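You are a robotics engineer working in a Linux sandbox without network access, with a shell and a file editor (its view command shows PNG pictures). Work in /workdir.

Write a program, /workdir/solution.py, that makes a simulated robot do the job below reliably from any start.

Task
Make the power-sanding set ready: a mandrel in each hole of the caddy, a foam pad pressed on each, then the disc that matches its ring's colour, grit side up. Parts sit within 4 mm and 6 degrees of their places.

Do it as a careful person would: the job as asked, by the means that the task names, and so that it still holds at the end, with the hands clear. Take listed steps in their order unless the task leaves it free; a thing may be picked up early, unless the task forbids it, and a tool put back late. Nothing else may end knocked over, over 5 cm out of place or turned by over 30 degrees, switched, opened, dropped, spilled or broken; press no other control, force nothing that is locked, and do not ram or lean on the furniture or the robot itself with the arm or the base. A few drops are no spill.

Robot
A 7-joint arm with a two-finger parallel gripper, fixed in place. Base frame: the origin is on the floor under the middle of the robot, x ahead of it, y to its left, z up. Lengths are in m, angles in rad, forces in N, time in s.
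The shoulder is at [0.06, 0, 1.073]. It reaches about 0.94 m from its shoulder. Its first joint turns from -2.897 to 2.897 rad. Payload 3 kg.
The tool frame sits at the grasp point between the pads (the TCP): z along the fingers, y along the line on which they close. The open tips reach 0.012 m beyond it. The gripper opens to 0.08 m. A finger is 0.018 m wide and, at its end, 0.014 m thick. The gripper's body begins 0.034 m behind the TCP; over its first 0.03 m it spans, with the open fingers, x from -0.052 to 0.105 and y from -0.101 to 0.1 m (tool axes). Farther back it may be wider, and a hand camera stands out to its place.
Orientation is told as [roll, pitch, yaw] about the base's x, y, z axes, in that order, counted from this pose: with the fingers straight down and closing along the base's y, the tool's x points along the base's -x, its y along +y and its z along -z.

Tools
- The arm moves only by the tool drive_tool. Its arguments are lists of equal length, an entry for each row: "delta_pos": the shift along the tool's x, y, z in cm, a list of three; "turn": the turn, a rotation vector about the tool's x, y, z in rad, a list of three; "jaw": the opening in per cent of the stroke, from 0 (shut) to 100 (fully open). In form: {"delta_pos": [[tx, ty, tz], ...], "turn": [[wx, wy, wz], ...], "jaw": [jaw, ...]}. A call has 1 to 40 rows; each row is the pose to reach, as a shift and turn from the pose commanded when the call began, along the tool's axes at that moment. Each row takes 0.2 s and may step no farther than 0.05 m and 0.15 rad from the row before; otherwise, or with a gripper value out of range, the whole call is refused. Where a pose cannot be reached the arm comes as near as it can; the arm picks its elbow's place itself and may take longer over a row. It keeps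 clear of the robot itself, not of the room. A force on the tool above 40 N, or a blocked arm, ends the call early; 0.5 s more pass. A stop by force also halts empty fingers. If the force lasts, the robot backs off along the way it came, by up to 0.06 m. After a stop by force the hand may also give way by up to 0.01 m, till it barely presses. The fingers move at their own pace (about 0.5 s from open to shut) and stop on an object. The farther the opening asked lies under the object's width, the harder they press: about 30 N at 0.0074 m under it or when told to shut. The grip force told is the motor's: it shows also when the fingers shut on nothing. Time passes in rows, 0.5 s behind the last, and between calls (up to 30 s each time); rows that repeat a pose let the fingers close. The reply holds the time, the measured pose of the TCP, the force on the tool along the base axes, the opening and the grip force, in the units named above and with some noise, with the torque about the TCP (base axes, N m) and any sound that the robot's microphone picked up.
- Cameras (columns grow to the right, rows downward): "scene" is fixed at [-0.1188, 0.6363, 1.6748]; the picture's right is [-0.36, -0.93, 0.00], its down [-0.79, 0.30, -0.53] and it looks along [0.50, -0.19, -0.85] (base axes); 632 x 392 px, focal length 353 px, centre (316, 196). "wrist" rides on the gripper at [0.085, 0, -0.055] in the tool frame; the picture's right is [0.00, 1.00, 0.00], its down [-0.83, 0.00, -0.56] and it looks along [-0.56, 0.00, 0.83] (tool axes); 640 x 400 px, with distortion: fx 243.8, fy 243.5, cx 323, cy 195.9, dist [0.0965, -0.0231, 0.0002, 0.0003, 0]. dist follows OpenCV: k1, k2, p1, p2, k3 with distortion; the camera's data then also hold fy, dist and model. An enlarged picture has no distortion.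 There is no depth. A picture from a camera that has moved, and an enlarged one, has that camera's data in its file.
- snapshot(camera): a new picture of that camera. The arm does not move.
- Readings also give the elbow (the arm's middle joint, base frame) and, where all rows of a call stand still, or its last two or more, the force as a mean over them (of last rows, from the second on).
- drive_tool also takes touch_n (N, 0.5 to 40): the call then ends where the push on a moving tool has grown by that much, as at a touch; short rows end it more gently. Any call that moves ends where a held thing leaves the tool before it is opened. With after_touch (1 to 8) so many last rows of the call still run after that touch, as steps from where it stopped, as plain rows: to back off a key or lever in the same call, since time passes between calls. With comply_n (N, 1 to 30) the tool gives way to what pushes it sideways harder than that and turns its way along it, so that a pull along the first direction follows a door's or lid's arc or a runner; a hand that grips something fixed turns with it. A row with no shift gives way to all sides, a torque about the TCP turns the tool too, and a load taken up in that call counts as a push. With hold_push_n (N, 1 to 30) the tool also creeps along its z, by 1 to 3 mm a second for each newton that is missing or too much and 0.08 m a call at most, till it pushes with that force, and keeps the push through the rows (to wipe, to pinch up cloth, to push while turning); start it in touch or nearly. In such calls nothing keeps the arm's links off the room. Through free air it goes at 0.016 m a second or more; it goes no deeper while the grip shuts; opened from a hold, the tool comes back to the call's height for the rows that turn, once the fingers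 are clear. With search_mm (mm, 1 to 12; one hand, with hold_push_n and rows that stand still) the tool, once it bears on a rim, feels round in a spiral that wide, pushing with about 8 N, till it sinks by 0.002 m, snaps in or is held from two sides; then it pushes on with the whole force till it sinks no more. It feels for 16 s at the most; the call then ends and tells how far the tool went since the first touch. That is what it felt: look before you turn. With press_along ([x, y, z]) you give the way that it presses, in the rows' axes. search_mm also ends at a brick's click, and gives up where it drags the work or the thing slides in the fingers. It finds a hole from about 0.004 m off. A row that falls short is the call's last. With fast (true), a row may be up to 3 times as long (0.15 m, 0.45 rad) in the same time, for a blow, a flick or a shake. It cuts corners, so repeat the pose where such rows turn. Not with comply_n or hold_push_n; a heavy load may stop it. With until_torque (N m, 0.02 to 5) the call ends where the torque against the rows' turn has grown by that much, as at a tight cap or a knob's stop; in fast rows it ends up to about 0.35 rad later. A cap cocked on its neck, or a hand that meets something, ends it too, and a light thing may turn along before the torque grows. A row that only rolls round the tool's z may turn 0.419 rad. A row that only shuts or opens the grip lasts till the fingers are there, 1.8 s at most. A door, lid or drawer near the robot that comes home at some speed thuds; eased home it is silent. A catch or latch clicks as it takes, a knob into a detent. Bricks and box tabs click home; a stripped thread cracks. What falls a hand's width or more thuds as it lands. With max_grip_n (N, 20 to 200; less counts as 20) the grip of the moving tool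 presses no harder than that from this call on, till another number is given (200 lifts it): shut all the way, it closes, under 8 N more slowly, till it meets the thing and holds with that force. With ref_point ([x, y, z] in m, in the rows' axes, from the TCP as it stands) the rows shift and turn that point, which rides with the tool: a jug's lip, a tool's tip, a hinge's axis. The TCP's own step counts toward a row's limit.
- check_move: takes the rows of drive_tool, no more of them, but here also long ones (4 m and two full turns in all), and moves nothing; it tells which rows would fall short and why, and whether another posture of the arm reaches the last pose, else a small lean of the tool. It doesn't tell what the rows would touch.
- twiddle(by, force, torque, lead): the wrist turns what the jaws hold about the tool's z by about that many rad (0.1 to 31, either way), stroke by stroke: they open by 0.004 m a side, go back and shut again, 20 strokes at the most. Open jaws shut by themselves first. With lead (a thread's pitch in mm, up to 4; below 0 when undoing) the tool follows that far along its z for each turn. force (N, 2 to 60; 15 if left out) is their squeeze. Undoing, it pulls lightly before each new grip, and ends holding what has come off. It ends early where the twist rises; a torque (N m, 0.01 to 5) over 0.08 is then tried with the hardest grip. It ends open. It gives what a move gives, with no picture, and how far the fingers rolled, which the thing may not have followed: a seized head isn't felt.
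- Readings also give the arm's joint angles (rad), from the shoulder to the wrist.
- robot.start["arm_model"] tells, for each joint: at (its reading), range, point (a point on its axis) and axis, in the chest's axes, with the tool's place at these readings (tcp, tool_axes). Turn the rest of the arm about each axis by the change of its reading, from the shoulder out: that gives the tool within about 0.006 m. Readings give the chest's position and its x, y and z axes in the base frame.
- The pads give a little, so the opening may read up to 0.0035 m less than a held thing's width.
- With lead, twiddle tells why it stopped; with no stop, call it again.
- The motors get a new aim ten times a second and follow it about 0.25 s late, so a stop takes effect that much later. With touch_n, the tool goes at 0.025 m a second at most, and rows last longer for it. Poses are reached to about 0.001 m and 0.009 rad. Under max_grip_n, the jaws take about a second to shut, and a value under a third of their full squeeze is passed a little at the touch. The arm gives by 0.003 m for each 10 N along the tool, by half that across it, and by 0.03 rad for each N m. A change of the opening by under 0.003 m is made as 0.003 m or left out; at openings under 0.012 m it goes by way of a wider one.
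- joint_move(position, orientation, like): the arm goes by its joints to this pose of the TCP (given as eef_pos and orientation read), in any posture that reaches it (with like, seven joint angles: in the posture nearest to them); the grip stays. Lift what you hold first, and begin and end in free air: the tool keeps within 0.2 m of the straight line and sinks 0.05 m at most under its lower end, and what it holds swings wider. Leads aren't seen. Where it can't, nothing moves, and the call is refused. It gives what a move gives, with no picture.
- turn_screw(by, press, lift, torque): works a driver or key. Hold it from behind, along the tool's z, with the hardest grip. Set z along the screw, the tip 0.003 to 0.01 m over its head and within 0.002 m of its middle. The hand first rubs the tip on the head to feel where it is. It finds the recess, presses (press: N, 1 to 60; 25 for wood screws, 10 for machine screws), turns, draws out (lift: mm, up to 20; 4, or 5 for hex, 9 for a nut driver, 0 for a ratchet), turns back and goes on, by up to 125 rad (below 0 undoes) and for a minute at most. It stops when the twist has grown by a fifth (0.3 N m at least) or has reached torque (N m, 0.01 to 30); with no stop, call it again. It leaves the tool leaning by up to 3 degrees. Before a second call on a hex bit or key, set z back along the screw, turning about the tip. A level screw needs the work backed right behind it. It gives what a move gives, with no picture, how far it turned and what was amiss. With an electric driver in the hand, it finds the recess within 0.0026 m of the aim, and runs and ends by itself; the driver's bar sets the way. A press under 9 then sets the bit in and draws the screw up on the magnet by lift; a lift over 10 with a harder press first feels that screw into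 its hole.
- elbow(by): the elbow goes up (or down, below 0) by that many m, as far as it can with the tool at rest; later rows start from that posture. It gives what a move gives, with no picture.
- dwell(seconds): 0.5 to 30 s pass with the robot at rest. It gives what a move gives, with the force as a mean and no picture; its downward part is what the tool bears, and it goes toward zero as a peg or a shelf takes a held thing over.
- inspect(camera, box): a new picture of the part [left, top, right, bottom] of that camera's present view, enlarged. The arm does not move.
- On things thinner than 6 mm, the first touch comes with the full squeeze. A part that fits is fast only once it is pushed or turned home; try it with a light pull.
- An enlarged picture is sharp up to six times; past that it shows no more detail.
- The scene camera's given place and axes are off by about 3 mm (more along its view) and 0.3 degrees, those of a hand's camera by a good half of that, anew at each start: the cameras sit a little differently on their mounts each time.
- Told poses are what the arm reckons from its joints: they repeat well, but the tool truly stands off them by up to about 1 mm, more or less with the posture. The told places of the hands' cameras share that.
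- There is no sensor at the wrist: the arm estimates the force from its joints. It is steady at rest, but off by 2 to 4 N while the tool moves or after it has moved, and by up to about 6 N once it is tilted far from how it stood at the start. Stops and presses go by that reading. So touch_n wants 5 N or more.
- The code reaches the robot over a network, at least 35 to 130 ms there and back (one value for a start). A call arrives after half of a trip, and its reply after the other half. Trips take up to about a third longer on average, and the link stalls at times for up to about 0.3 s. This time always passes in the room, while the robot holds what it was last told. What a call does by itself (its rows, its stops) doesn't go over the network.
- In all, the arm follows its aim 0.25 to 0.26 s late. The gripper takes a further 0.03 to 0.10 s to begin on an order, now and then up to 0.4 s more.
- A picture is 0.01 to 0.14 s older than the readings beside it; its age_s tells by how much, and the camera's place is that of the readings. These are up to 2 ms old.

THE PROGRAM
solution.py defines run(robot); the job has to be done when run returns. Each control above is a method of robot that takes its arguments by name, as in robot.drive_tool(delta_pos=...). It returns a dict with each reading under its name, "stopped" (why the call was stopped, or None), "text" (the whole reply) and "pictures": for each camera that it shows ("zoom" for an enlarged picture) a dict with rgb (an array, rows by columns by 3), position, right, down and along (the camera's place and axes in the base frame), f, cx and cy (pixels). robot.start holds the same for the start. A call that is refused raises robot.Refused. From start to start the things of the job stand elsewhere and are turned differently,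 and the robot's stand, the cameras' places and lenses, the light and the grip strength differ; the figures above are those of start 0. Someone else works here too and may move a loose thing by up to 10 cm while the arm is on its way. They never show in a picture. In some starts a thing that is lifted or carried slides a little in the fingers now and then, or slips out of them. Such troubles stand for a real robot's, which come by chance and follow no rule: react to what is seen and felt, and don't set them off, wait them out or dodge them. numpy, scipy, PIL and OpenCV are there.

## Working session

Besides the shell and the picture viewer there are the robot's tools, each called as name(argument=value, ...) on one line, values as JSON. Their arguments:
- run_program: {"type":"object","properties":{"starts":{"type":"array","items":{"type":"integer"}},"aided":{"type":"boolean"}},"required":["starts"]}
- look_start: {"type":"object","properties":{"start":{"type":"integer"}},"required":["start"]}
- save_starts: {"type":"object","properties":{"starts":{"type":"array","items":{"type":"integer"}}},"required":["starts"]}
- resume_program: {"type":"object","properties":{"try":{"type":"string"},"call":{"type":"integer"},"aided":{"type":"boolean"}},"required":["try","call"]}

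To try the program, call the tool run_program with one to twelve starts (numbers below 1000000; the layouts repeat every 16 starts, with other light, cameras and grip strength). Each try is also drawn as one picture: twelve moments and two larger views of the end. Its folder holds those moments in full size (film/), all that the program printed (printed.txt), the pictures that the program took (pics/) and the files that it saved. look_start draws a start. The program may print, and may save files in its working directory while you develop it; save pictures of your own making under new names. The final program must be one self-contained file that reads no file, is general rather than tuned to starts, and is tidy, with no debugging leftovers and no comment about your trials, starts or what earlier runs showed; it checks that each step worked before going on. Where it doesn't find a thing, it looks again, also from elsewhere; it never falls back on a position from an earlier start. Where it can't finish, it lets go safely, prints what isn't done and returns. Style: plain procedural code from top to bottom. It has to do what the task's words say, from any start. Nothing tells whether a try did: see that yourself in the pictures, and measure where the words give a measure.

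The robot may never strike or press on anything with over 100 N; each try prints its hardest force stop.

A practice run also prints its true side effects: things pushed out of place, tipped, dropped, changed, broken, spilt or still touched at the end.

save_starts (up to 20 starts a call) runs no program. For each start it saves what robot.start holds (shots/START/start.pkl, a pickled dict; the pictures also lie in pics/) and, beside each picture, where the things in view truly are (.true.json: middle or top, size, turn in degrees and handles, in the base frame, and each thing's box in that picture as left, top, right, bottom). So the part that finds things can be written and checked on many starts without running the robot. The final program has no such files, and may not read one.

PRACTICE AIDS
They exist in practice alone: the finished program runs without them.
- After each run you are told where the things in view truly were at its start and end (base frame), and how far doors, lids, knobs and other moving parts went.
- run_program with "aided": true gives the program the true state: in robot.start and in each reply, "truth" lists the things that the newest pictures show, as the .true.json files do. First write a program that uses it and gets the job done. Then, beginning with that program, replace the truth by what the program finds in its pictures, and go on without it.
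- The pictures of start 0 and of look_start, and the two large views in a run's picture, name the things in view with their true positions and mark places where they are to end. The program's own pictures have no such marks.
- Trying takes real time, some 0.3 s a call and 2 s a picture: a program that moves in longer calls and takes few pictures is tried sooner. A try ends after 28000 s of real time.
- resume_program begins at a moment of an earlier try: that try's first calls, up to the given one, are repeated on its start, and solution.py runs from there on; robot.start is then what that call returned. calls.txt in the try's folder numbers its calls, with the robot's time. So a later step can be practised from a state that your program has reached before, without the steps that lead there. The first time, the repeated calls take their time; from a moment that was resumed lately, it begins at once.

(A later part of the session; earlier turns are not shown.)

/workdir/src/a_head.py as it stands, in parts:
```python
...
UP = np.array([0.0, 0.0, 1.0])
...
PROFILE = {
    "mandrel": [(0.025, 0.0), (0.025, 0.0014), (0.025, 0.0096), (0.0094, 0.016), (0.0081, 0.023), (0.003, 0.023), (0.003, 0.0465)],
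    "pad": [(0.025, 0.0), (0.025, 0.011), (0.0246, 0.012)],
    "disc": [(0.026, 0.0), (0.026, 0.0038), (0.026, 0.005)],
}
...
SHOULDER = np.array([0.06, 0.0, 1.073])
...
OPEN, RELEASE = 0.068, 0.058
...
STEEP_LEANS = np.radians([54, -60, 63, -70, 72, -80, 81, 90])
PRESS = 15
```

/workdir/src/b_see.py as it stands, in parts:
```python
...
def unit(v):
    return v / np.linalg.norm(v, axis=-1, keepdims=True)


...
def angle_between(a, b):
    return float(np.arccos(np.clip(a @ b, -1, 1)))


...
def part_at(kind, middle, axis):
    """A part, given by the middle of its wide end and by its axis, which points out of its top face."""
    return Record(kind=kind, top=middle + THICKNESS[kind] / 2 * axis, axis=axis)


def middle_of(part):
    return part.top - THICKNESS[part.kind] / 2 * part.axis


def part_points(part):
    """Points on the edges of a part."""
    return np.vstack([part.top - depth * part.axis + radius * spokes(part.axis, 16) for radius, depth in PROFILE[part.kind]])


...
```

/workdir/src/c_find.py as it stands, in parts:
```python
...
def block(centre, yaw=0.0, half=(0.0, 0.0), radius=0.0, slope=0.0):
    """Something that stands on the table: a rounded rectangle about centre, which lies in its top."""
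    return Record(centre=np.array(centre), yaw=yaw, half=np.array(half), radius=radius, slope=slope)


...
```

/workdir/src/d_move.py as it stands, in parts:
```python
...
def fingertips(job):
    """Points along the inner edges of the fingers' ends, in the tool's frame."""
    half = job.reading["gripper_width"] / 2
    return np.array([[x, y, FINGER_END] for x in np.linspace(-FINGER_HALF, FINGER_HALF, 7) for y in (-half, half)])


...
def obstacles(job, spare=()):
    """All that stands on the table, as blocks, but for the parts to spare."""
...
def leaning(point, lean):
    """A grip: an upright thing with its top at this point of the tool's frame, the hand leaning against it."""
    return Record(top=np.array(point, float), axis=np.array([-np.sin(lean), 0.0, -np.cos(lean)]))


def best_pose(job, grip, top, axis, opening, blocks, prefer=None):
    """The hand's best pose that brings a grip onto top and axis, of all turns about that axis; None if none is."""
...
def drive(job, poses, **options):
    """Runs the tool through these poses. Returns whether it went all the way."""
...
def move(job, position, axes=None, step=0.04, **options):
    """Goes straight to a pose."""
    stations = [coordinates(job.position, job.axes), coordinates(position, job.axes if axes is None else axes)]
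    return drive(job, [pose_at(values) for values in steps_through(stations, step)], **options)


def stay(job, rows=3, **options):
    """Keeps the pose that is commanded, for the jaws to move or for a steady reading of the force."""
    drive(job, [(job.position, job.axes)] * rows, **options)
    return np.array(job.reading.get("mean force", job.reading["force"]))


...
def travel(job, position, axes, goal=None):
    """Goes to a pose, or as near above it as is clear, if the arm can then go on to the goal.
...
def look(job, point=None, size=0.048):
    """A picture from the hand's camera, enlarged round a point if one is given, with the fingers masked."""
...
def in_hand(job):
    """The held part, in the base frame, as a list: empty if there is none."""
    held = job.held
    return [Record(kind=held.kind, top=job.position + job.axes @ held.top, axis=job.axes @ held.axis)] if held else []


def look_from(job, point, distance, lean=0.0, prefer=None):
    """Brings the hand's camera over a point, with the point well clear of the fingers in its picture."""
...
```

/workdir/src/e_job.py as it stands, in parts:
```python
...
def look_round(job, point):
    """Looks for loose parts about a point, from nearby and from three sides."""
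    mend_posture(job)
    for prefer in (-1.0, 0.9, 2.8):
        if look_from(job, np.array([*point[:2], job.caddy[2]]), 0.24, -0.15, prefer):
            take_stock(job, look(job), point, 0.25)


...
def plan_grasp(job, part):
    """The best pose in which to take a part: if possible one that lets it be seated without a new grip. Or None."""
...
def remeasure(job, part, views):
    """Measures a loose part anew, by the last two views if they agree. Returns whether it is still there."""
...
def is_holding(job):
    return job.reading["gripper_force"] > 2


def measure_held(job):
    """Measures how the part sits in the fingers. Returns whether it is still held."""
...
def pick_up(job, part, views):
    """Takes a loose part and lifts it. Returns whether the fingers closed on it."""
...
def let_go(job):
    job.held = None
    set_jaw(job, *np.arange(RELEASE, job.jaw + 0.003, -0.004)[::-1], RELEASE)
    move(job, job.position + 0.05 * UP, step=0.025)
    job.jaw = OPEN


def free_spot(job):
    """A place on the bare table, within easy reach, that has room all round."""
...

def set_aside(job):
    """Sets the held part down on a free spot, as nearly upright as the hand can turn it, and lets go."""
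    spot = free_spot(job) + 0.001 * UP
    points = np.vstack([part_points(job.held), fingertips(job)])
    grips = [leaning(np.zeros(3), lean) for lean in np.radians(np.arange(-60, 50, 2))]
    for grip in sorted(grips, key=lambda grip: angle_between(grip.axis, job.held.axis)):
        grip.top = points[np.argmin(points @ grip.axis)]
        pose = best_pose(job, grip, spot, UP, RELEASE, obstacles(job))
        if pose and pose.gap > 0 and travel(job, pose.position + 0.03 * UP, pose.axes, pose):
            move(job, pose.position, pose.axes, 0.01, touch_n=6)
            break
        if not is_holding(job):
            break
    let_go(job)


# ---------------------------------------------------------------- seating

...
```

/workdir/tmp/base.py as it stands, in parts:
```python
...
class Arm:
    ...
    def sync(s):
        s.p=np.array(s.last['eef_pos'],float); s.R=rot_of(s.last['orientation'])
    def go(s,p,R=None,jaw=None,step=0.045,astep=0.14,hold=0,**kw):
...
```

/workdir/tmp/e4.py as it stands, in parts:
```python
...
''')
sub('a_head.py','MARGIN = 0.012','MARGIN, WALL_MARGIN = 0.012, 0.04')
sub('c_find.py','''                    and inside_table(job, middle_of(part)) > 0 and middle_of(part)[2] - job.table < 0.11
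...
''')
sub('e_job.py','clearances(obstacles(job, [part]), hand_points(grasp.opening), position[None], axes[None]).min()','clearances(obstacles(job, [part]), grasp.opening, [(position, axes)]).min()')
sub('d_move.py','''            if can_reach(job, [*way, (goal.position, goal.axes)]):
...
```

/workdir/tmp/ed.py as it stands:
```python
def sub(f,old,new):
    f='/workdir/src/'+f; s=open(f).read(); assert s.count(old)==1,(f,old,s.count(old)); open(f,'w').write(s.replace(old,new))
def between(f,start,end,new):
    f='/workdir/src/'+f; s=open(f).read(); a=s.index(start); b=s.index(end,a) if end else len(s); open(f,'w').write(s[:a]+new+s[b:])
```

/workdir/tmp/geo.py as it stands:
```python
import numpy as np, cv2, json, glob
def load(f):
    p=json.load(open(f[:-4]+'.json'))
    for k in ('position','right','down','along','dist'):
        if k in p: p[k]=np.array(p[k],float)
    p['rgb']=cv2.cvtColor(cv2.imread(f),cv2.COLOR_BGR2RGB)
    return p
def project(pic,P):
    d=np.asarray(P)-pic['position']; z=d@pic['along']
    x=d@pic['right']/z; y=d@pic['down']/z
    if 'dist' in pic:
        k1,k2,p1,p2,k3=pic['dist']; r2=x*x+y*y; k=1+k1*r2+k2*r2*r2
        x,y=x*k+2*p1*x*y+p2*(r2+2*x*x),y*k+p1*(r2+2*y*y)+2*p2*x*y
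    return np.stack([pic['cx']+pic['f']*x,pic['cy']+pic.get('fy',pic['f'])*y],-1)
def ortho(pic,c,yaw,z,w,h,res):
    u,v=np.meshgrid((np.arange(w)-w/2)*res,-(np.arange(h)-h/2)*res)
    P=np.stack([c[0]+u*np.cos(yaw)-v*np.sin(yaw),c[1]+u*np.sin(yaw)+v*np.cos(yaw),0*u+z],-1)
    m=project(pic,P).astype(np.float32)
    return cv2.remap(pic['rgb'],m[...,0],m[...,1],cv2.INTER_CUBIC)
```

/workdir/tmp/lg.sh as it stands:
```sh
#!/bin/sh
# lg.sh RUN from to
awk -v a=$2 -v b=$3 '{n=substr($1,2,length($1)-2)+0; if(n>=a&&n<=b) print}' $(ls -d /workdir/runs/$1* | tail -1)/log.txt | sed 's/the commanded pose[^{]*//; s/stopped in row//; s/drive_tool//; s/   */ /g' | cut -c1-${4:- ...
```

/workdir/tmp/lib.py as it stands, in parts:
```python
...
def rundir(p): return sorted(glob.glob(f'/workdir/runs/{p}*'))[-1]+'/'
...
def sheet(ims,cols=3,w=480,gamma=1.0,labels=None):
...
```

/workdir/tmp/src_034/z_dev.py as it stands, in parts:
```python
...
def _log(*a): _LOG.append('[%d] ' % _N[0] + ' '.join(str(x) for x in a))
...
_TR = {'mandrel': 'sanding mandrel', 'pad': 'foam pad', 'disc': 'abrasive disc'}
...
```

```bash
cd /workdir/tmp; cat > e5.py <<'EOF'
from ed import *
between('e_job.py','def set_aside','# ---------------------------------------------------------------- seating','''def roll_upright(job):
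    """Draws the held part's rim along the table, so that it turns in the fingers until it will fall upright."""
    axis, radius = in_hand(job)[0].axis, PROFILE[job.held.kind][0][0]
    tilts = np.linspace(angle_between(axis, UP), np.radians(50), 10)
    along = radius * (np.cos(tilts[0]) - np.cos(tilts))
    heights = np.maximum(radius * (np.sin(tilts) - np.sin(tilts[0])), 0) - 0.002
    drive(job, [(job.position + shift * unit(axis * [1, 1, 0]) + height * UP, job.axes) for shift, height in zip(along, heights)])


def set_aside(job):
    """Sets the held part down on a free spot, as nearly upright as the hand can turn it, and lets go."""
    spot = free_spot(job) + 0.001 * UP
    points = np.vstack([part_points(job.held), fingertips(job)])
    grips = [leaning(np.zeros(3), lean) for lean in np.radians(np.arange(-60, 50, 2))]
    for grip in sorted(grips, key=lambda grip: angle_between(grip.axis, job.held.axis)):
        grip.top = points[np.argmin(points @ grip.axis)]
        pose = best_pose(job, grip, spot, UP, RELEASE, obstacles(job))
        tilt = angle_between(grip.axis, job.held.axis)
        overturned = tilt > TIPPING[job.held.kind]
        if pose and pose.gap > 0.004 * overturned and travel(job, pose.position + 0.03 * UP, pose.axes, pose):
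            move(job, pose.position - 0.001 * UP, pose.axes, 0.01, touch_n=6)
            if overturned:
                roll_upright(job)
            break
        if not is_holding(job):
            break
    let_go(job)


''')
sub('a_head.py','PRESS = 15\n','''TIPPING = {"mandrel": 1.8, "pad": 1.15, "disc": 1.3}
PRESS = 15
''')
EOF
python3 e5.py; cat > flip.py <<'EOF'
_fit_all = fit_all
def _snap(job, p, tag):
    r = job.robot.snapshot(camera='wrist')
    T = [t for t in r['truth'] if t['name'] in _TR.values() and np.linalg.norm(np.array(t['centre'])[:2] - p[:2]) < 0.07]
    _log(tag, [(t['name'][:1], t['centre'], t['tilt']) for t in T], 'F', job.reading['force'], 'z %.4f' % job.position[2])
_ru = roll_upright
def roll_upright(job):
    _snap(job, job.position, 'before roll %.0f' % np.degrees(angle_between(in_hand(job)[0].axis, UP))); _ru(job); stay(job, 2); _snap(job, job.position, 'after roll')
def _take(job, part, leans):
    global LEANS
    keep = LEANS
    look_from(job, middle_of(part), 0.19); views = [look(job, middle_of(part), 0.055)]
    remeasure(job, part, views)
    ok = False
    for lean in leans:
        LEANS = np.radians([lean])
        if plan_grasp(job, part): ok = pick_up(job, part, views); break
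    LEANS = keep
    return ok and measure_held(job)
def _flip(job, colour, leans):
    part = min([p for p in job.loose if p.colour == colour and p.share > .8], key=lambda p: np.linalg.norm(p.top - SHOULDER) + 9 * (p.top[2] < .75))
    if part.kind == 'disc':
        _take(job, part, [0, -10, 10]); set_aside(job); at = job.position.copy(); look_round(job, at)
        part = min([p for p in job.loose if p.colour == colour], key=lambda p: np.linalg.norm(p.top - at))
    if not _take(job, part, leans): _log('no take'); return
    h = job.held; f = part_at(h.kind, middle_of(h), -h.axis); h.top, h.axis = f.top, f.axis
    set_aside(job); at = job.position.copy(); at[2] = job.table + 0.005
    look_from(job, at, 0.19); look(job); _snap(job, at, 'END %s' % colour); look(job, at, .055)
    look_from(job, at, 0.14, 0.4); look(job, at, .055)
    job.trays.append(block(at + 0.01 * UP, radius=0.04))
def fit_all(job, kind):
    for colour, leans in _PLAN: _flip(job, colour, leans)
    raise Exception('done')
_PLAN = [('white', [26, 22, 18, 10]), ('yellow', [-39, -36, -33]), ('orange', [26, 22, 18, 10]), ('orange', [-39, -36, -33])]
EOF
cd ..; ./build.sh dev tmp/flip.py
```

```text
1673 solution.py
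```

run_program(starts=[215], aided=true)

```text
start 215: the program ran to its end; ended at 321 s after 319 calls; force stops 0; side effects: none; picture: runs/036_start215/film.png
truly, at the start (base frame, m): mandrel caddy middle [0.389, 0.352, 0.758], turned -46.0 degrees; sanding mandrel middle [0.112, 0.521, 0.772], turned -52.0 degrees; foam pad middle [0.433, 0.12, 0.755], turned 49.0 degrees; abrasive disc middle [0.684, 0.249, 0.76], turned -45.0 degrees; sanding mandrel middle [0.16, 0.394, 0.772], turned 11.0 degrees; foam pad middle [0.536, 0.077, 0.755], turned 76.0 degrees; abrasive disc middle [0.573, 0.253, 0.76], turned -45.0 degrees; sanding mandrel middle [0.021, 0.567, 0.763], turned -30.0 degrees; foam pad middle [0.633, -0.021, 0.746], turned 52.0 degrees; abrasive disc middle [0.742, 0.191, 0.76], turned -45.0 degrees; sanding mandrel middle [0.293, 0.513, 0.772], turned -33.0 degrees; foam pad middle [0.519, 0.2, 0.755], turned -45.0 degrees; abrasive disc middle [0.689, 0.137, 0.76], turned -45.0 degrees; sanding mandrel middle [0.149, 0.691, 0.763], turned -27.0 degrees; foam pad middle [0.69, 0.037, 0.746], turned 130.0 degrees; abrasive disc middle [0.631, 0.195, 0.76], turned -45.0 degrees
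truly, at the end (base frame, m): mandrel caddy middle [0.389, 0.352, 0.758], turned -46.0 degrees; sanding mandrel middle [0.112, 0.521, 0.772], turned -52.0 degrees; foam pad middle [0.587, 0.162, 0.755], turned -34.0 degrees; abrasive disc middle [0.684, 0.249, 0.76], turned -45.0 degrees; sanding mandrel middle [0.16, 0.394, 0.772], turned 11.0 degrees; foam pad middle [0.551, 0.414, 0.746], turned -169.0 degrees; abrasive disc middle [0.765, -0.038, 0.742], turned -8.0 degrees; foam pad middle [0.633, -0.021, 0.746], turned 52.0 degrees; abrasive disc middle [0.742, 0.191, 0.76], turned -45.0 degrees; sanding mandrel middle [0.293, 0.513, 0.772], turned -33.0 degrees; foam pad middle [0.519, 0.2, 0.755], turned -45.0 degrees; abrasive disc middle [0.689, 0.137, 0.76], turned -45.0 degrees; sanding mandrel middle [0.149, 0.691, 0.763], turned -27.0 degrees; foam pad middle [0.69, 0.037, 0.746], turned 130.0 degrees; abrasive disc middle [0.567, 0.18, 0.763], turned -121.0 degrees; sanding mandrel middle [0.32, 0.78, 0.763], turned -167.0 degrees
Traceback (most recent call last):
  File "solution.py", line 1617, in run
    _run(_Robot(robot))
    ~~~~^^^^^^^^^^^^^^^
  File "solution.py", line 1512, in run
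    fit_all(job, kind)
    ~~~~~~~^^^^^^^^^^^
  File "solution.py", line 1672, in fit_all
    raise Exception('done')
Exception: done
```

```bash
cd /workdir/tmp; ./lg.sh 036 40 999 210 | grep -v "remeasure\|reach_for"
```

```text
[40] follow_caddy True share 1.00 moved 0.1
[40] survey loose [8, 6, 6] stacks [0, 0, 0, 0, 0, 0] trays 5
[43] plan_grasp disc white at [626.4, 306.7, 762.5] tilt 0.1 -> lean 0 yaw -13 gap 6.0 stretch 0.565 cost 8.36
[43] plan_grasp disc white at [626.4, 306.7, 762.5] tilt 0.1 -> lean 0 yaw -13 gap 6.0 stretch 0.565 cost 8.36
[55] measure_held True share 0.96 top [-0.3, -0.4, 2.0] axis [-0.5, 2.4] w 50.6 f 21 
[60] set_aside at [800.6, 92.8, 801.3]
[69] look_round loose [8, 6, 6]
[72] plan_grasp disc white at [801.1, 91.4, 744.7] tilt 0.6 -> None
[72] plan_grasp disc white at [801.1, 91.4, 744.7] tilt 0.6 -> lean 22 yaw 53 gap 1.0 stretch 0.633 cost 10.00
[72] plan_grasp disc white at [801.1, 91.4, 744.7] tilt 0.6 -> lean 22 yaw 53 gap 1.0 stretch 0.633 cost 10.00
[85] measure_held True share 0.97 top [4.7, -0.4, 9.5] axis [-21.1, -0.0] w 50.5 f 21 
[89] STOP 5: the force on the tool changed by as much as was asked; {} [0.7938, 0.0551, 0.7683] 0.0504
[90] before roll 113 [] F [0.0, -1.7, 1.8] z 0.7683
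[93] after roll [] F [0.0, -3.5, 0.6] z 0.7667
[95] set_aside at [783.5, 79.3, 816.2]
[99] END white [] F [0.3, 0.4, 0.5] z 0.8637
[106] plan_grasp disc yellow at [572.6, 252.9, 762.0] tilt 0.7 -> lean 0 yaw 64 gap 5.5 stretch 0.495 cost 8.38
[106] plan_grasp disc yellow at [572.6, 252.9, 762.0] tilt 0.7 -> lean 0 yaw 64 gap 5.5 stretch 0.495 cost 8.38
[118] measure_held True share 0.94 top [-0.2, -0.4, 3.6] axis [0.7, 1.8] w 50.8 f 22 ERR [-0.6, -1.0, -0.7] truetilt 2
[122] STOP 5: the force on the tool changed by as much as was asked; {} [0.745, -0.0431, 0.752] 0.0508
[124] set_aside at [744.8, -43.3, 801.6]
[134] look_round loose [8, 6, 6]
[137] plan_grasp disc yellow at [745.5, -43.8, 744.5] tilt 0.2 -> lean -39 yaw 154 gap -0.6 stretch 0.535 cost 14.94
[137] plan_grasp disc yellow at [745.5, -43.8, 744.5] tilt 0.2 -> lean -39 yaw 154 gap -0.6 stretch 0.535 cost 14.94
[149] measure_held True share 1.00 top [-5.6, -0.5, 9.7] axis [37.1, -1.1] w 50.5 f 22 ERR [0.1, -0.3, -1.1] truetilt 1
[154] before roll 120 [('a', [0.775, -0.045, 0.764], 61)] F [0.9, -0.3, 0.8] z 0.7715
[157] after roll [('a', [0.752, -0.028, 0.764], 61)] F [2.5, -1.9, 4.0] z 0.7714
[159] set_aside at [742.1, -21.2, 819.2]
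[163] END yellow [('a', [0.765, -0.038, 0.742], 0)] F [1.2, 0.9, -1.2] z 0.8631
[170] plan_grasp pad orange at [432.4, 120.1, 761.0] tilt 0.3 -> lean 26 yaw 88 gap 2.6 stretch 0.331 cost 9.59
[170] plan_grasp pad orange at [432.4, 120.1, 761.0] tilt 0.3 -> lean 26 yaw 88 gap 2.6 stretch 0.331 cost 9.59
[184] measure_held True MULTI share 0.68 top [-0.8, 0.3, 5.2] axis [-24.9, 0.5] w 38.0 f 8 ERR [0.1, -1.8, -0.2] truetilt 3
[185] check_move 26 row 15, 16, 17, 18, 19 (row 15: joint 1, 2 at its end (1 is at the shoulder); short by 0.021 m and 0.052 rad; another posture of the 
[186] check_move 26 row 15, 16, 17, 18, 19 (row 15: joint 1, 2 at its end (1 is at the shoulder); short by 0.021 m and 0.052 rad; another posture of the 
[187] check_move 30 row 18, 19, 20, 21, 22 (row 18: joint 1, 2 at its end (1 is at the shoulder); short by 0.013 m and 0.035 rad; another posture of the 
[190] travel FAILED to [22.0, 693.3, 801.6] at [594.1, 166.8, 1129.6] q [2.3, -0.4, -1.8, 1.7, -0.4, 1.6, 0.3]
[191] check_move 29 row 21, 22, 23, 24, 25 (row 21: joint 1, 2 at its end (1 is at the shoulder); short by 0.028 m and 0.157 rad; another posture of the 
[192] check_move 29 row 21, 22, 23, 24, 25 (row 21: joint 1, 2 at its end (1 is at the shoulder); short by 0.028 m and 0.157 rad; another posture of the 
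[193] check_move 32 row 25, 26, 27, 28, 29 (row 25: joint 1, 2 at its end (1 is at the shoulder); short by 0.011 m and 0.07 rad; another posture of the a
[195] travel FAILED to [9.0, 690.5, 801.8] at [595.5, 166.4, 1129.8] q [2.3, -0.4, -1.8, 1.7, -0.4, 1.6, 0.3]
[196] check_move 27 row 18, 19, 20, 21, 22 (row 18: joint 1, 2 at its end (1 is at the shoulder); short by 0.006 m and 0.017 rad; another posture of the 
[197] check_move 27 row 18, 19, 20, 21, 22 (row 18: joint 1, 2 at its end (1 is at the shoulder); short by 0.006 m and 0.017 rad; another posture of the 
[198] check_move 30 row 22, 23, 24, 25, 26 (row 22: joint 1, 2 at its end (1 is at the shoulder); short by 0.008 m and 0.035 rad; another posture of the 
[200] travel FAILED to [8.0, 694.9, 802.1] at [594.7, 166.3, 1129.0] q [2.3, -0.4, -1.8, 1.7, -0.3, 1.6, 0.3]
[201] check_move 36 row 21, 22, 23, 24, 25 (row 21: joint 1, 2 at its end (1 is at the shoulder); short by 0.012 m and 0.017 rad; another posture of the 
[202] check_move 36 row 21, 22, 23, 24, 25 (row 21: joint 1, 2 at its end (1 is at the shoulder); short by 0.012 m and 0.017 rad; another posture of the 
[203] check_move 38 row 24, 25, 26, 27, 28 (row 24: joint 1, 2 at its end (1 is at the shoulder); short by 0.014 m and 0.017 rad; another posture of the 
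[205] travel FAILED to [17.7, 692.7, 802.3] at [594.7, 166.7, 1129.0] q [2.3, -0.4, -1.8, 1.7, -0.4, 1.6, 0.3]
[206] check_move 29 row 20, 21, 22, 23, 24 (row 20: joint 1, 2 at its end (1 is at the shoulder); short by 0.017 m and 0.087 rad; another posture of the 
[207] check_move 29 row 20, 21, 22, 23, 24 (row 20: joint 1, 2 at its end (1 is at the shoulder); short by 0.017 m and 0.087 rad; another posture of the 
[208] check_move 32 row 25, 26, 27, 28, 29 (row 25: joint 1, 2 at its end (1 is at the shoulder); short by 0.005 m and 0.017 rad; another posture of the 
[210] travel FAILED to [9.2, 694.7, 802.3] at [594.8, 166.8, 1129.8] q [2.3, -0.4, -1.8, 1.7, -0.4, 1.6, 0.3]
[211] check_move 35 row 22, 23, 24, 25, 26 (row 22: joint 1, 2 at its end (1 is at the shoulder); short by 0.005 m and 0.0 rad; another posture of the ar
[212] check_move 35 row 22, 23, 24, 25, 26 (row 22: joint 1, 2 at its end (1 is at the shoulder); short by 0.005 m and 0.0 rad; another posture of the ar
[213] check_move 38 row 26, 27, 28, 29, 30 (row 26: joint 1, 2 at its end (1 is at the shoulder); short by 0.031 m and 0.017 rad; another posture of the 
[215] travel FAILED to [12.7, 691.1, 802.3] at [594.4, 166.6, 1129.6] q [2.3, -0.4, -1.8, 1.7, -0.4, 1.6, 0.3]
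[216] check_move 27 row 18, 19, 20, 21, 22 (row 18: joint 1, 2 at its end (1 is at the shoulder); short by 0.019 m and 0.105 rad; another posture of the 
[217] check_move 27 row 18, 19, 20, 21, 22 (row 18: joint 1, 2 at its end (1 is at the shoulder); short by 0.017 m and 0.087 rad; another posture of the 
[218] check_move 30 row 23, 24, 25, 26, 27 (row 23: joint 1, 2 at its end (1 is at the shoulder); short by 0.025 m and 0.157 rad; another posture of the 
[220] travel FAILED to [9.4, 700.0, 802.2] at [594.4, 166.2, 1128.5] q [2.3, -0.4, -1.8, 1.7, -0.4, 1.6, 0.3]
[221] check_move 35 row 21, 22, 23, 24, 25 (row 21: joint 1, 2 at its end (1 is at the shoulder); short by 0.013 m and 0.017 rad; another posture of the 
[222] check_move 35 row 21, 22, 23, 24, 25 (row 21: joint 1, 2 at its end (1 is at the shoulder); short by 0.013 m and 0.017 rad; another posture of the 
[223] check_move 38 row 24, 25, 26, 27, 28 (row 24: joint 1, 2 at its end (1 is at the shoulder); short by 0.022 m and 0.017 rad; another posture of the 
[225] travel FAILED to [14.6, 689.8, 802.1] at [594.3, 166.4, 1129.3] q [2.3, -0.4, -1.8, 1.7, -0.4, 1.6, 0.3]
[226] check_move 35 row 22, 23, 24, 25, 26 (row 22: joint 1, 2 at its end (1 is at the shoulder); short by 0.017 m and 0.0 rad; another posture of the ar
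[227] check_move 35 row 22, 23, 24, 25, 26 (row 22: joint 1, 2 at its end (1 is at the shoulder); short by 0.017 m and 0.0 rad; another posture of the ar
[228] check_move 38 row 25, 26, 27, 28, 29 (row 25: joint 1, 2 at its end (1 is at the shoulder); short by 0.022 m and 0.0 rad; another posture of the ar
[230] travel FAILED to [9.0, 688.8, 801.4] at [595.4, 166.8, 1129.5] q [2.3, -0.4, -1.8, 1.7, -0.4, 1.6, 0.3]
[231] check_move 28 row 18, 19, 20, 21, 22 (row 18: joint 1, 2 at its end (1 is at the shoulder); short by 0.013 m and 0.07 rad; another posture of the a
[232] check_move 28 row 18, 19, 20, 21, 22 (row 18: joint 1, 2 at its end (1 is at the shoulder); short by 0.008 m and 0.035 rad; another posture of the 
[233] check_move 30 row 22, 23, 24, 25, 26 (row 22: joint 1, 2 at its end (1 is at the shoulder); short by 0.014 m and 0.087 rad; another posture of the 
[235] travel FAILED to [7.9, 704.1, 801.2] at [594.6, 166.4, 1129.2] q [2.3, -0.4, -1.8, 1.7, -0.4, 1.6, 0.3]
[236] check_move 36 row 22, 23, 24, 25, 26 (row 22: joint 1, 2 at its end (1 is at the shoulder); short by 0.012 m and 0.017 rad; another posture of the 
[237] check_move 36 row 22, 23, 24, 25, 26 (row 22: joint 1, 2 at its end (1 is at the shoulder); short by 0.012 m and 0.017 rad; another posture of the 
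[238] check_move 37 row 25, 26, 27, 28, 29 (row 25: joint 1, 2 at its end (1 is at the shoulder); short by 0.028 m and 0.017 rad; another posture of the 
[240] travel FAILED to [6.9, 684.6, 799.7] at [594.3, 166.5, 1130.2] q [2.3, -0.4, -1.8, 1.7, -0.4, 1.6, 0.3]
[241] check_move 34 row 21, 22, 23, 24, 25 (row 21: joint 1, 2 at its end (1 is at the shoulder); short by 0.008 m and 0.017 rad; another posture of the 
[242] check_move 34 row 21, 22, 23, 24, 25 (row 21: joint 1, 2 at its end (1 is at the shoulder); short by 0.008 m and 0.017 rad; another posture of the 
[243] check_move 38 row 24, 25, 26, 27, 28 (row 24: joint 1, 2 at its end (1 is at the shoulder); short by 0.008 m and 0.017 rad; another posture of the 
[245] travel FAILED to [27.3, 690.1, 799.2] at [594.6, 166.6, 1128.7] q [2.3, -0.4, -1.8, 1.7, -0.4, 1.6, 0.3]
[246] check_move 34 row 22, 23, 24, 25, 26 (row 22: joint 1, 2 at its end (1 is at the shoulder); short by 0.022 m and 0.052 rad; another posture of the 
[247] check_move 34 row 22, 23, 24, 25, 26 (row 22: joint 1, 2 at its end (1 is at the shoulder); short by 0.022 m and 0.052 rad; another posture of the 
[248] check_move 37 row 25, 26, 27, 28, 29 (row 25: joint 1, 2 at its end (1 is at the shoulder); short by 0.022 m and 0.052 rad; another posture of the 
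[250] travel FAILED to [25.0, 682.8, 797.6] at [594.8, 166.2, 1129.8] q [2.3, -0.4, -1.8, 1.7, -0.4, 1.6, 0.3]
[251] check_move 35 row 22, 23, 24, 25, 26 (row 22: joint 1 at its end (1 is at the shoulder); short by 0.007 m and 0.017 rad; another posture of the arm
[252] check_move 35 row 22, 23, 24, 25, 26 (row 22: joint 1 at its end (1 is at the shoulder); short by 0.007 m and 0.017 rad; another posture of the arm
[253] check_move 20 row 14, 15, 16, 17, 18 (row 14: joint 1, 2 at its end (1 is at the shoulder); short by 0.058 m and 0.209 rad; another posture of the 
[255] travel FAILED to [32.2, 694.2, 797.0] at [594.8, 166.3, 1129.7] q [2.3, -0.4, -1.8, 1.7, -0.4, 1.6, 0.3]
[256] check_move 36 row 23, 24, 25, 26, 27 (row 23: joint 1, 2 at its end (1 is at the shoulder); short by 0.025 m and 0.017 rad; another posture of the 
[257] check_move 36 row 23, 24, 25, 26, 27 (row 23: joint 1, 2 at its end (1 is at the shoulder); short by 0.025 m and 0.017 rad; another posture of the 
[258] check_move 37 row 25, 26, 27, 28, 29 (row 25: joint 1, 2 at its end (1 is at the shoulder); short by 0.017 m and 0.017 rad; another posture of the 
[260] travel FAILED to [6.7, 678.5, 796.4] at [595.3, 166.5, 1129.0] q [2.3, -0.4, -1.8, 1.7, -0.4, 1.6, 0.3]
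[261] check_move 35 row 23, 24, 25, 26, 27 (row 23: joint 1, 2 at its end (1 is at the shoulder); short by 0.029 m and 0.07 rad; another posture of the a
[262] check_move 35 row 23, 24, 25, 26, 27 (row 23: joint 1, 2 at its end (1 is at the shoulder); short by 0.029 m and 0.07 rad; another posture of the a
[263] check_move 37 row 26, 27, 28, 29, 30 (row 26: joint 1, 2 at its end (1 is at the shoulder); short by 0.024 m and 0.052 rad; another posture of the 
[265] travel FAILED to [30.9, 682.5, 794.3] at [594.6, 166.6, 1129.1] q [2.3, -0.4, -1.8, 1.7, -0.4, 1.6, 0.3]
[266] check_move 36 row 24, 25, 26, 27, 28 (row 24: joint 1, 2 at its end (1 is at the shoulder); short by 0.02 m and 0.017 rad; another posture of the a
[267] check_move 36 row 24, 25, 26, 27, 28 (row 24: joint 1, 2 at its end (1 is at the shoulder); short by 0.02 m and 0.017 rad; another posture of the a
[268] check_move 37 row 26, 27, 28, 29, 30 (row 26: joint 1, 2 at its end (1 is at the shoulder); short by 0.02 m and 0.017 rad; another posture of the a
[270] travel FAILED to [5.8, 672.1, 790.3] at [594.8, 166.7, 1130.1] q [2.3, -0.4, -1.8, 1.7, -0.4, 1.6, 0.3]
[271] check_move 21 row 13, 14, 15, 16, 17 (row 13: joint 1, 2 at its end (1 is at the shoulder); short by 0.035 m and 0.14 rad; another posture of the a
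[272] check_move 21 row 13, 14, 15, 16, 17 (row 13: joint 1, 2 at its end (1 is at the shoulder); short by 0.052 m and 0.209 rad; another posture of the 
[273] check_move 24 row 16, 17, 18, 19, 20 (row 16: joint 1, 2 at its end (1 is at the shoulder); short by 0.02 m and 0.087 rad; another posture of the a
[275] travel FAILED to [35.8, 710.8, 789.4] at [594.6, 166.7, 1129.0] q [2.3, -0.4, -1.8, 1.7, -0.3, 1.6, 0.3]
[276] STOP {'heard': 'thud'} [0.5946, 0.1666, 1.129] 0.0578
[277] set_aside at [594.3, 166.3, 1178.9]
[281] END orange [('f', [0.587, 0.162, 0.755], 0), ('a', [0.567, 0.18, 0.763], 154)] F [0.2, 0.1, -1.2] z 0.8633
[288] plan_grasp pad orange at [536.0, 75.4, 760.8] tilt 1.4 -> lean -39 yaw -91 gap 1.9 stretch 0.430 cost 10.17
[288] plan_grasp pad orange at [536.0, 75.4, 760.8] tilt 1.4 -> lean -39 yaw -91 gap 1.9 stretch 0.430 cost 10.17
[301] measure_held True share 0.97 top [-0.5, -0.5, 5.7] axis [36.0, -0.0] w 37.4 f 7 ERR [0.3, -0.4, 0.1] truetilt 1
[305] STOP 5: the force on the tool changed by as much as was asked; {} [0.5576, 0.4182, 0.777] 0.0374
[306] before roll 129 [('f', [0.566, 0.425, 0.763], 48)] F [0.1, 1.3, -0.2] z 0.7770
[309] after roll [('f', [0.541, 0.406, 0.762], 49)] F [1.3, 3.1, 2.0] z 0.7769
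[311] set_aside at [532.0, 398.7, 825.8]
[315] END orange [('f', [0.551, 0.414, 0.746], 0)] F [0.9, 1.4, -2.0] z 0.8628
[319] Traceback (most recent call last):
[319] stacks [0, 0, 0, 0, 0, 0]
[319] end: clock 321.4 cpu 25
[319] RESULT ??? ??? ??? ??? ??? ??? worst 0.0 mm 0 deg
```

```bash
cd /workdir; sed -n '186,192p' runs/036_start215/calls.txt; cat tmp/base.py > solution.py; cat >> solution.py <<'EOF'
def run(robot):
    s=robot.start; print(s['joint angles'],s['eef_pos'],s['orientation'])
    d=np.arctan2(s['eef_pos'][1],s['eef_pos'][0]-.06)
    tgt=np.array([d,.2,0,1.6,0,1.5,0]); q=np.array(s['joint angles'])
    for f in (1,.75,.5,.25,1,.75,.5,.25,1):
        try:
            r=robot.joint_move(position=s['eef_pos'],orientation=s['orientation'],like=(q+f*(tgt-q)).tolist()); q=np.array(r['joint angles']); print(f,'ok',q)
        except robot.Refused as e: print(f,str(e)[:250])
EOF
```

```text
186 233.6 s check_move
187 233.6 s check_move
188 238.2 s drive_tool
189 240.3 s drive_tool
190 240.5 s check_move
191 240.6 s check_move
192 240.7 s check_move
```

resume_program(try="036_start215", call=188)

```text
start 215: the program ran to its end; ended at 248 s after 9 calls; force stops 0; side effects: sm pad0 is still touched; picture: runs/037_start215/film.png
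truly, at the start (base frame, m): mandrel caddy middle [0.389, 0.352, 0.758], turned -46.0 degrees; sanding mandrel middle [0.112, 0.521, 0.772], turned -52.0 degrees; foam pad middle [0.433, 0.12, 0.755], turned 49.0 degrees; abrasive disc middle [0.684, 0.249, 0.76], turned -45.0 degrees; sanding mandrel middle [0.16, 0.394, 0.772], turned 11.0 degrees; foam pad middle [0.536, 0.077, 0.755], turned 76.0 degrees; abrasive disc middle [0.573, 0.253, 0.76], turned -45.0 degrees; sanding mandrel middle [0.021, 0.567, 0.763], turned -30.0 degrees; foam pad middle [0.633, -0.021, 0.746], turned 52.0 degrees; abrasive disc middle [0.742, 0.191, 0.76], turned -45.0 degrees; sanding mandrel middle [0.293, 0.513, 0.772], turned -33.0 degrees; foam pad middle [0.519, 0.2, 0.755], turned -45.0 degrees; abrasive disc middle [0.689, 0.137, 0.76], turned -45.0 degrees; sanding mandrel middle [0.149, 0.691, 0.763], turned -27.0 degrees; foam pad middle [0.69, 0.037, 0.746], turned 130.0 degrees; abrasive disc middle [0.631, 0.195, 0.76], turned -45.0 degrees
truly, at the end (base frame, m): mandrel caddy middle [0.389, 0.352, 0.758], turned -46.0 degrees; sanding mandrel middle [0.112, 0.521, 0.772], turned -52.0 degrees; foam pad middle [0.593, 0.165, 0.835], turned -49.0 degrees; abrasive disc middle [0.684, 0.249, 0.76], turned -45.0 degrees; sanding mandrel middle [0.16, 0.394, 0.772], turned 11.0 degrees; foam pad middle [0.536, 0.077, 0.755], turned 76.0 degrees; abrasive disc middle [0.765, -0.038, 0.742], turned -8.0 degrees; sanding mandrel middle [0.021, 0.567, 0.763], turned -30.0 degrees; foam pad middle [0.633, -0.021, 0.746], turned 52.0 degrees; abrasive disc middle [0.742, 0.191, 0.76], turned -45.0 degrees; sanding mandrel middle [0.293, 0.513, 0.772], turned -33.0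 degrees; foam pad middle [0.519, 0.2, 0.755], turned -45.0 degrees; abrasive disc middle [0.689, 0.137, 0.76], turned -45.0 degrees; sanding mandrel middle [0.149, 0.691, 0.763], turned -27.0 degrees; foam pad middle [0.69, 0.037, 0.746], turned 130.0 degrees; abrasive disc middle [0.631, 0.195, 0.76], turned -45.0 degrees
[2.567, -0.754, -2.194, 1.96, -0.695, 1.066, 0.45] [0.5954, 0.1657, 0.8459] [-0.004, 0.222, 0.3]
1 it found no way there; nothing moved
0.75 it found no way there; nothing moved
0.5 it found no way there; nothing moved
0.25 ok [ 2.402 -0.997 -1.957  1.934 -0.963  1.244  0.593]
1 it found no way there; nothing moved
0.75 ok [ 0.298  0.471  0.005  2.    -0.01   0.894  0.009]
0.5 ok [ 0.585  0.492 -0.295  1.995  0.173  0.906 -0.117]
0.25 ok [ 0.583  0.492 -0.293  1.995  0.173  0.906 -0.117]
1 ok [-0.227  0.55   0.555  1.986 -0.354  0.939  0.239]
```

```bash
cd /workdir; cat tmp/base.py > solution.py; cat >> solution.py <<'EOF'
def run(robot):
    s=robot.start; print(s['joint angles'],s['eef_pos'],s['orientation'])
    d=np.arctan2(s['eef_pos'][1],s['eef_pos'][0]-.06)
    tgt=np.array([d,.2,0,1.6,0,1.5,0]); W=np.array(s['joint angles']); P=np.array(s['eef_pos']); u=np.array([np.cos(d),np.sin(d),0])
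    def jm(p,like):
        try:
            r=robot.joint_move(position=list(map(float,p)),orientation=s['orientation'],like=list(map(float,like))); return np.round(r['joint angles'],1).tolist()
        except robot.Refused as e: return None
    for tag,p,el in (('same',P,0),('same again',P,0),('in',P-.06*u,0),('out',P+.08*u,0),('up',P+[0,0,.08],0),('down',P-[0,0,.08],0),('elbow',P,1),('elbow in',P-.06*u,1)):
        if el: print('  elbow',np.round(robot.elbow(by=0.2)['joint angles'],1))
        q=jm(p,tgt); print(tag,q)
        if q:
            for k in range(4):
                b=jm(P+[0,0,.03*k],W)
                if b: break
            print('   back',b)
EOF
```

```text
(no output)
```

resume_program(try="036_start215", call=189)

```text
start 215: the program ran to its end; ended at 243 s after 10 calls; force stops 0; side effects: sm pad0 is still touched; picture: runs/038_start215/film.png
truly, at the start (base frame, m): mandrel caddy middle [0.389, 0.352, 0.758], turned -46.0 degrees; sanding mandrel middle [0.112, 0.521, 0.772], turned -52.0 degrees; foam pad middle [0.433, 0.12, 0.755], turned 49.0 degrees; abrasive disc middle [0.684, 0.249, 0.76], turned -45.0 degrees; sanding mandrel middle [0.16, 0.394, 0.772], turned 11.0 degrees; foam pad middle [0.536, 0.077, 0.755], turned 76.0 degrees; abrasive disc middle [0.573, 0.253, 0.76], turned -45.0 degrees; sanding mandrel middle [0.021, 0.567, 0.763], turned -30.0 degrees; foam pad middle [0.633, -0.021, 0.746], turned 52.0 degrees; abrasive disc middle [0.742, 0.191, 0.76], turned -45.0 degrees; sanding mandrel middle [0.293, 0.513, 0.772], turned -33.0 degrees; foam pad middle [0.519, 0.2, 0.755], turned -45.0 degrees; abrasive disc middle [0.689, 0.137, 0.76], turned -45.0 degrees; sanding mandrel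 middle [0.149, 0.691, 0.763], turned -27.0 degrees; foam pad middle [0.69, 0.037, 0.746], turned 130.0 degrees; abrasive disc middle [0.631, 0.195, 0.76], turned -45.0 degrees
truly, at the end (base frame, m): mandrel caddy middle [0.389, 0.352, 0.758], turned -46.0 degrees; sanding mandrel middle [0.112, 0.521, 0.772], turned -52.0 degrees; foam pad middle [0.592, 0.166, 1.119], turned -45.0 degrees; abrasive disc middle [0.684, 0.249, 0.76], turned -45.0 degrees; sanding mandrel middle [0.16, 0.394, 0.772], turned 11.0 degrees; foam pad middle [0.536, 0.077, 0.755], turned 76.0 degrees; abrasive disc middle [0.765, -0.038, 0.742], turned -8.0 degrees; sanding mandrel middle [0.021, 0.567, 0.763], turned -30.0 degrees; foam pad middle [0.633, -0.021, 0.746], turned 52.0 degrees; abrasive disc middle [0.742, 0.191, 0.76], turned -45.0 degrees; sanding mandrel middle [0.293, 0.513, 0.772], turned -33.0 degrees; foam pad middle [0.519, 0.2, 0.755], turned -45.0 degrees; abrasive disc middle [0.689, 0.137, 0.76], turned -45.0 degrees; sanding mandrel middle [0.149, 0.691, 0.763], turned -27.0 degrees; foam pad middle [0.69, 0.037, 0.746], turned 130.0 degrees; abrasive disc middle [0.631, 0.195, 0.76], turned -45.0 degrees
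[2.334, -0.419, -1.824, 1.681, -0.356, 1.585, 0.267] [0.5942, 0.1671, 1.1297] [-0.002, 0.224, 0.304]
same None
same again None
in None
out None
up None
down None
  elbow [ 2.6 -0.2 -2.2  1.7 -0.2  1.5  0.1]
elbow None
  elbow [ 2.6 -0.2 -2.2  1.7 -0.2  1.5  0.1]
elbow in None
```

```bash
cd /workdir; cat tmp/base.py > solution.py; cat >> solution.py <<'EOF'
def run(robot):
    s=robot.start
    d=np.arctan2(s['eef_pos'][1],s['eef_pos'][0]-.06)
    tgt=np.array([d,.2,0,1.6,0,1.5,0]); W=np.array(s['joint angles']); P=np.array(s['eef_pos']); u=np.array([np.cos(d),np.sin(d),0])
    def jm(p,like):
        try:
            r=robot.joint_move(position=list(map(float,p)),orientation=s['orientation'],like=list(map(float,like))); return np.round(r['joint angles'],1).tolist(),r['clock']
        except robot.Refused as e: return None
    for f in (.9,.8,.7,.6,.5,.4,.3,.2):
        q=jm(P,W+f*(tgt-W)); print(f,q)
        if q:
            print('   then',jm(P,tgt)); print('   back',jm(P,W))
    robot.drive_tool(delta_pos=[[0,0,0]]*3,turn=[[0,0,0]]*3,jaw=[90]*3)
    print('empty',jm(P,tgt)); print('   back',jm(P,W))
EOF
```

```text
(no output)
```

resume_program(try="036_start215", call=189)

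```text
start 215: the program ran to its end; ended at 252 s after 13 calls; force stops 0; side effects: none; picture: runs/039_start215/film.png
truly, at the start (base frame, m): mandrel caddy middle [0.389, 0.352, 0.758], turned -46.0 degrees; sanding mandrel middle [0.112, 0.521, 0.772], turned -52.0 degrees; foam pad middle [0.433, 0.12, 0.755], turned 49.0 degrees; abrasive disc middle [0.684, 0.249, 0.76], turned -45.0 degrees; sanding mandrel middle [0.16, 0.394, 0.772], turned 11.0 degrees; foam pad middle [0.536, 0.077, 0.755], turned 76.0 degrees; abrasive disc middle [0.573, 0.253, 0.76], turned -45.0 degrees; sanding mandrel middle [0.021, 0.567, 0.763], turned -30.0 degrees; foam pad middle [0.633, -0.021, 0.746], turned 52.0 degrees; abrasive disc middle [0.742, 0.191, 0.76], turned -45.0 degrees; sanding mandrel middle [0.293, 0.513, 0.772], turned -33.0 degrees; foam pad middle [0.519, 0.2, 0.755], turned -45.0 degrees; abrasive disc middle [0.689, 0.137, 0.76], turned -45.0 degrees; sanding mandrel middle [0.149, 0.691, 0.763], turned -27.0 degrees; foam pad middle [0.69, 0.037, 0.746], turned 130.0 degrees; abrasive disc middle [0.631, 0.195, 0.76], turned -45.0 degrees
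truly, at the end (base frame, m): mandrel caddy middle [0.389, 0.352, 0.758], turned -46.0 degrees; sanding mandrel middle [0.112, 0.521, 0.772], turned -52.0 degrees; foam pad middle [0.586, 0.162, 0.755], turned -32.0 degrees; abrasive disc middle [0.684, 0.249, 0.76], turned -45.0 degrees; sanding mandrel middle [0.16, 0.394, 0.772], turned 11.0 degrees; foam pad middle [0.536, 0.077, 0.755], turned 76.0 degrees; abrasive disc middle [0.765, -0.038, 0.742], turned -8.0 degrees; sanding mandrel middle [0.021, 0.567, 0.763], turned -30.0 degrees; foam pad middle [0.633, -0.021, 0.746], turned 52.0 degrees; abrasive disc middle [0.742, 0.191, 0.76], turned -45.0 degrees; sanding mandrel middle [0.293, 0.513, 0.772], turned -33.0 degrees; foam pad middle [0.519, 0.2, 0.755], turned -45.0 degrees; abrasive disc middle [0.689, 0.137, 0.76], turned -45.0 degrees; sanding mandrel middle [0.149, 0.691, 0.763], turned -27.0 degrees; foam pad middle [0.69, 0.037, 0.746], turned 130.0 degrees; abrasive disc middle [0.575, 0.179, 0.763], turned -90.0 degrees
0.9 None
0.8 None
0.7 None
0.6 None
0.5 None
0.4 None
0.3 None
0.2 ([2.3, -0.5, -1.8, 1.7, -0.4, 1.6, 0.3], 241.6)
   then None
   back ([2.3, -0.5, -1.8, 1.7, -0.4, 1.6, 0.3], 242.4)
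empty ([0.4, 0.2, -0.1, 1.7, 0.0, 1.5, -0.0], 247.7)
   back ([2.3, -0.4, -1.8, 1.7, -0.4, 1.6, 0.3], 251.7)
```

```bash
cd /workdir; cat tmp/base.py > solution.py; cat >> solution.py <<'EOF'
def run(robot):
    a=Arm(robot); a.jaw=46/.8
    a.go(a.p+[0,0,.006],hold=3); f0=np.array(a.last['mean force']); a.sync(); p0=a.p.copy()
    h=-np.array([-0.0103,0.0242,0]); h/=np.linalg.norm(h)
    def rep(t): print(t,'s %.1f z %.1f'%(1e3*(np.array(a.last['eef_pos'])-p0)@h,1e3*a.last['eef_pos'][2]),'Fh %.1f Fz %.1f'%((a.last['mean force']-f0)@h,(a.last['mean force']-f0)[2]),a.last['gripper_width'],a.last['gripper_force'])
    snap=lambda: robot.inspect(camera='wrist',box=[200,170,440,330])
    snap()
    for k in range(5): a.go(a.p+[0,0,-.002],hold=3); rep('down')
    snap()
    for k in range(6): a.go(a.p-.005*h,hold=3,step=.003); rep('drag'); snap()
EOF
```

```text
(no output)
```

resume_program(try="036_start215", call=89)

```text
start 215: the program ran to its end; ended at 135 s after 20 calls; force stops 0; side effects: sm disc white is still touched; picture: runs/040_start215/film.png
truly, at the start (base frame, m): mandrel caddy middle [0.389, 0.352, 0.758], turned -46.0 degrees; sanding mandrel middle [0.112, 0.521, 0.772], turned -52.0 degrees; foam pad middle [0.433, 0.12, 0.755], turned 49.0 degrees; abrasive disc middle [0.684, 0.249, 0.76], turned -45.0 degrees; sanding mandrel middle [0.16, 0.394, 0.772], turned 11.0 degrees; foam pad middle [0.536, 0.077, 0.755], turned 76.0 degrees; abrasive disc middle [0.573, 0.253, 0.76], turned -45.0 degrees; sanding mandrel middle [0.021, 0.567, 0.763], turned -30.0 degrees; foam pad middle [0.633, -0.021, 0.746], turned 52.0 degrees; abrasive disc middle [0.742, 0.191, 0.76], turned -45.0 degrees; sanding mandrel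 middle [0.293, 0.513, 0.772], turned -33.0 degrees; foam pad middle [0.519, 0.2, 0.755], turned -45.0 degrees; abrasive disc middle [0.689, 0.137, 0.76], turned -45.0 degrees; sanding mandrel middle [0.149, 0.691, 0.763], turned -27.0 degrees; foam pad middle [0.69, 0.037, 0.746], turned 130.0 degrees; abrasive disc middle [0.631, 0.195, 0.76], turned -45.0 degrees
truly, at the end (base frame, m): mandrel caddy middle [0.389, 0.352, 0.758], turned -46.0 degrees; sanding mandrel middle [0.112, 0.521, 0.772], turned -52.0 degrees; foam pad middle [0.433, 0.12, 0.755], turned 49.0 degrees; abrasive disc middle [0.684, 0.249, 0.76], turned -45.0 degrees; sanding mandrel middle [0.16, 0.394, 0.772], turned 11.0 degrees; foam pad middle [0.536, 0.077, 0.755], turned 76.0 degrees; abrasive disc middle [0.573, 0.253, 0.76], turned -45.0 degrees; sanding mandrel middle [0.021, 0.567, 0.763], turned -30.0 degrees; foam pad middle [0.633, -0.021, 0.746], turned 52.0 degrees; sanding mandrel middle [0.293, 0.513, 0.772], turned -33.0 degrees; foam pad middle [0.519, 0.2, 0.755], turned -45.0 degrees; abrasive disc middle [0.689, 0.137, 0.76], turned -45.0 degrees; sanding mandrel middle [0.149, 0.691, 0.763], turned -27.0 degrees; foam pad middle [0.69, 0.037, 0.746], turned 130.0 degrees; abrasive disc middle [0.631, 0.195, 0.76], turned -45.0 degrees; foam pad middle [0.635, 0.084, 0.755], turned -45.0 degrees
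down s 0.0 z 772.7 Fh 0.1 Fz 1.0 0.0504 21.5
down s -0.2 z 770.6 Fh 0.5 Fz 1.4 0.0504 21.0
down s -0.2 z 768.7 Fh 0.7 Fz 1.3 0.0505 20.7
down s 0.2 z 768.1 Fh 0.9 Fz 4.5 0.0504 21.1
down s 1.2 z 767.5 Fh 1.1 Fz 6.2 0.0504 21.1
drag s -3.4 z 768.1 Fh 1.8 Fz 7.6 0.0505 21.2
drag s -8.5 z 768.6 Fh 3.4 Fz 9.6 0.0505 21.3
drag s -13.7 z 768.3 Fh 2.3 Fz 10.1 0.0508 21.4
drag s -19.3 z 767.8 Fh 0.9 Fz 8.4 0.0506 21.5
drag s -24.4 z 766.9 Fh 1.0 Fz 5.6 0.0506 21.3
drag s -29.9 z 764.7 Fh 1.9 Fz 2.7 0.0506 21.1
```

```bash
cd /workdir/tmp; cat > last.py <<'EOF'
from lib import *
d=rundir(sys.argv[1]); fs=sorted(glob.glob(d+'pics/*.png'),key=lambda f:int(os.path.basename(f).split('_')[0]))[-int(sys.argv[2]):]
sheet([cv2.imread(f)[...,::-1] for f in fs],int(sys.argv[3]),int(sys.argv[4]),.8,[os.path.basename(f)[:3] for f in fs])
EOF
python3 last.py 040 8 4 300
```

```text
(no output)
```

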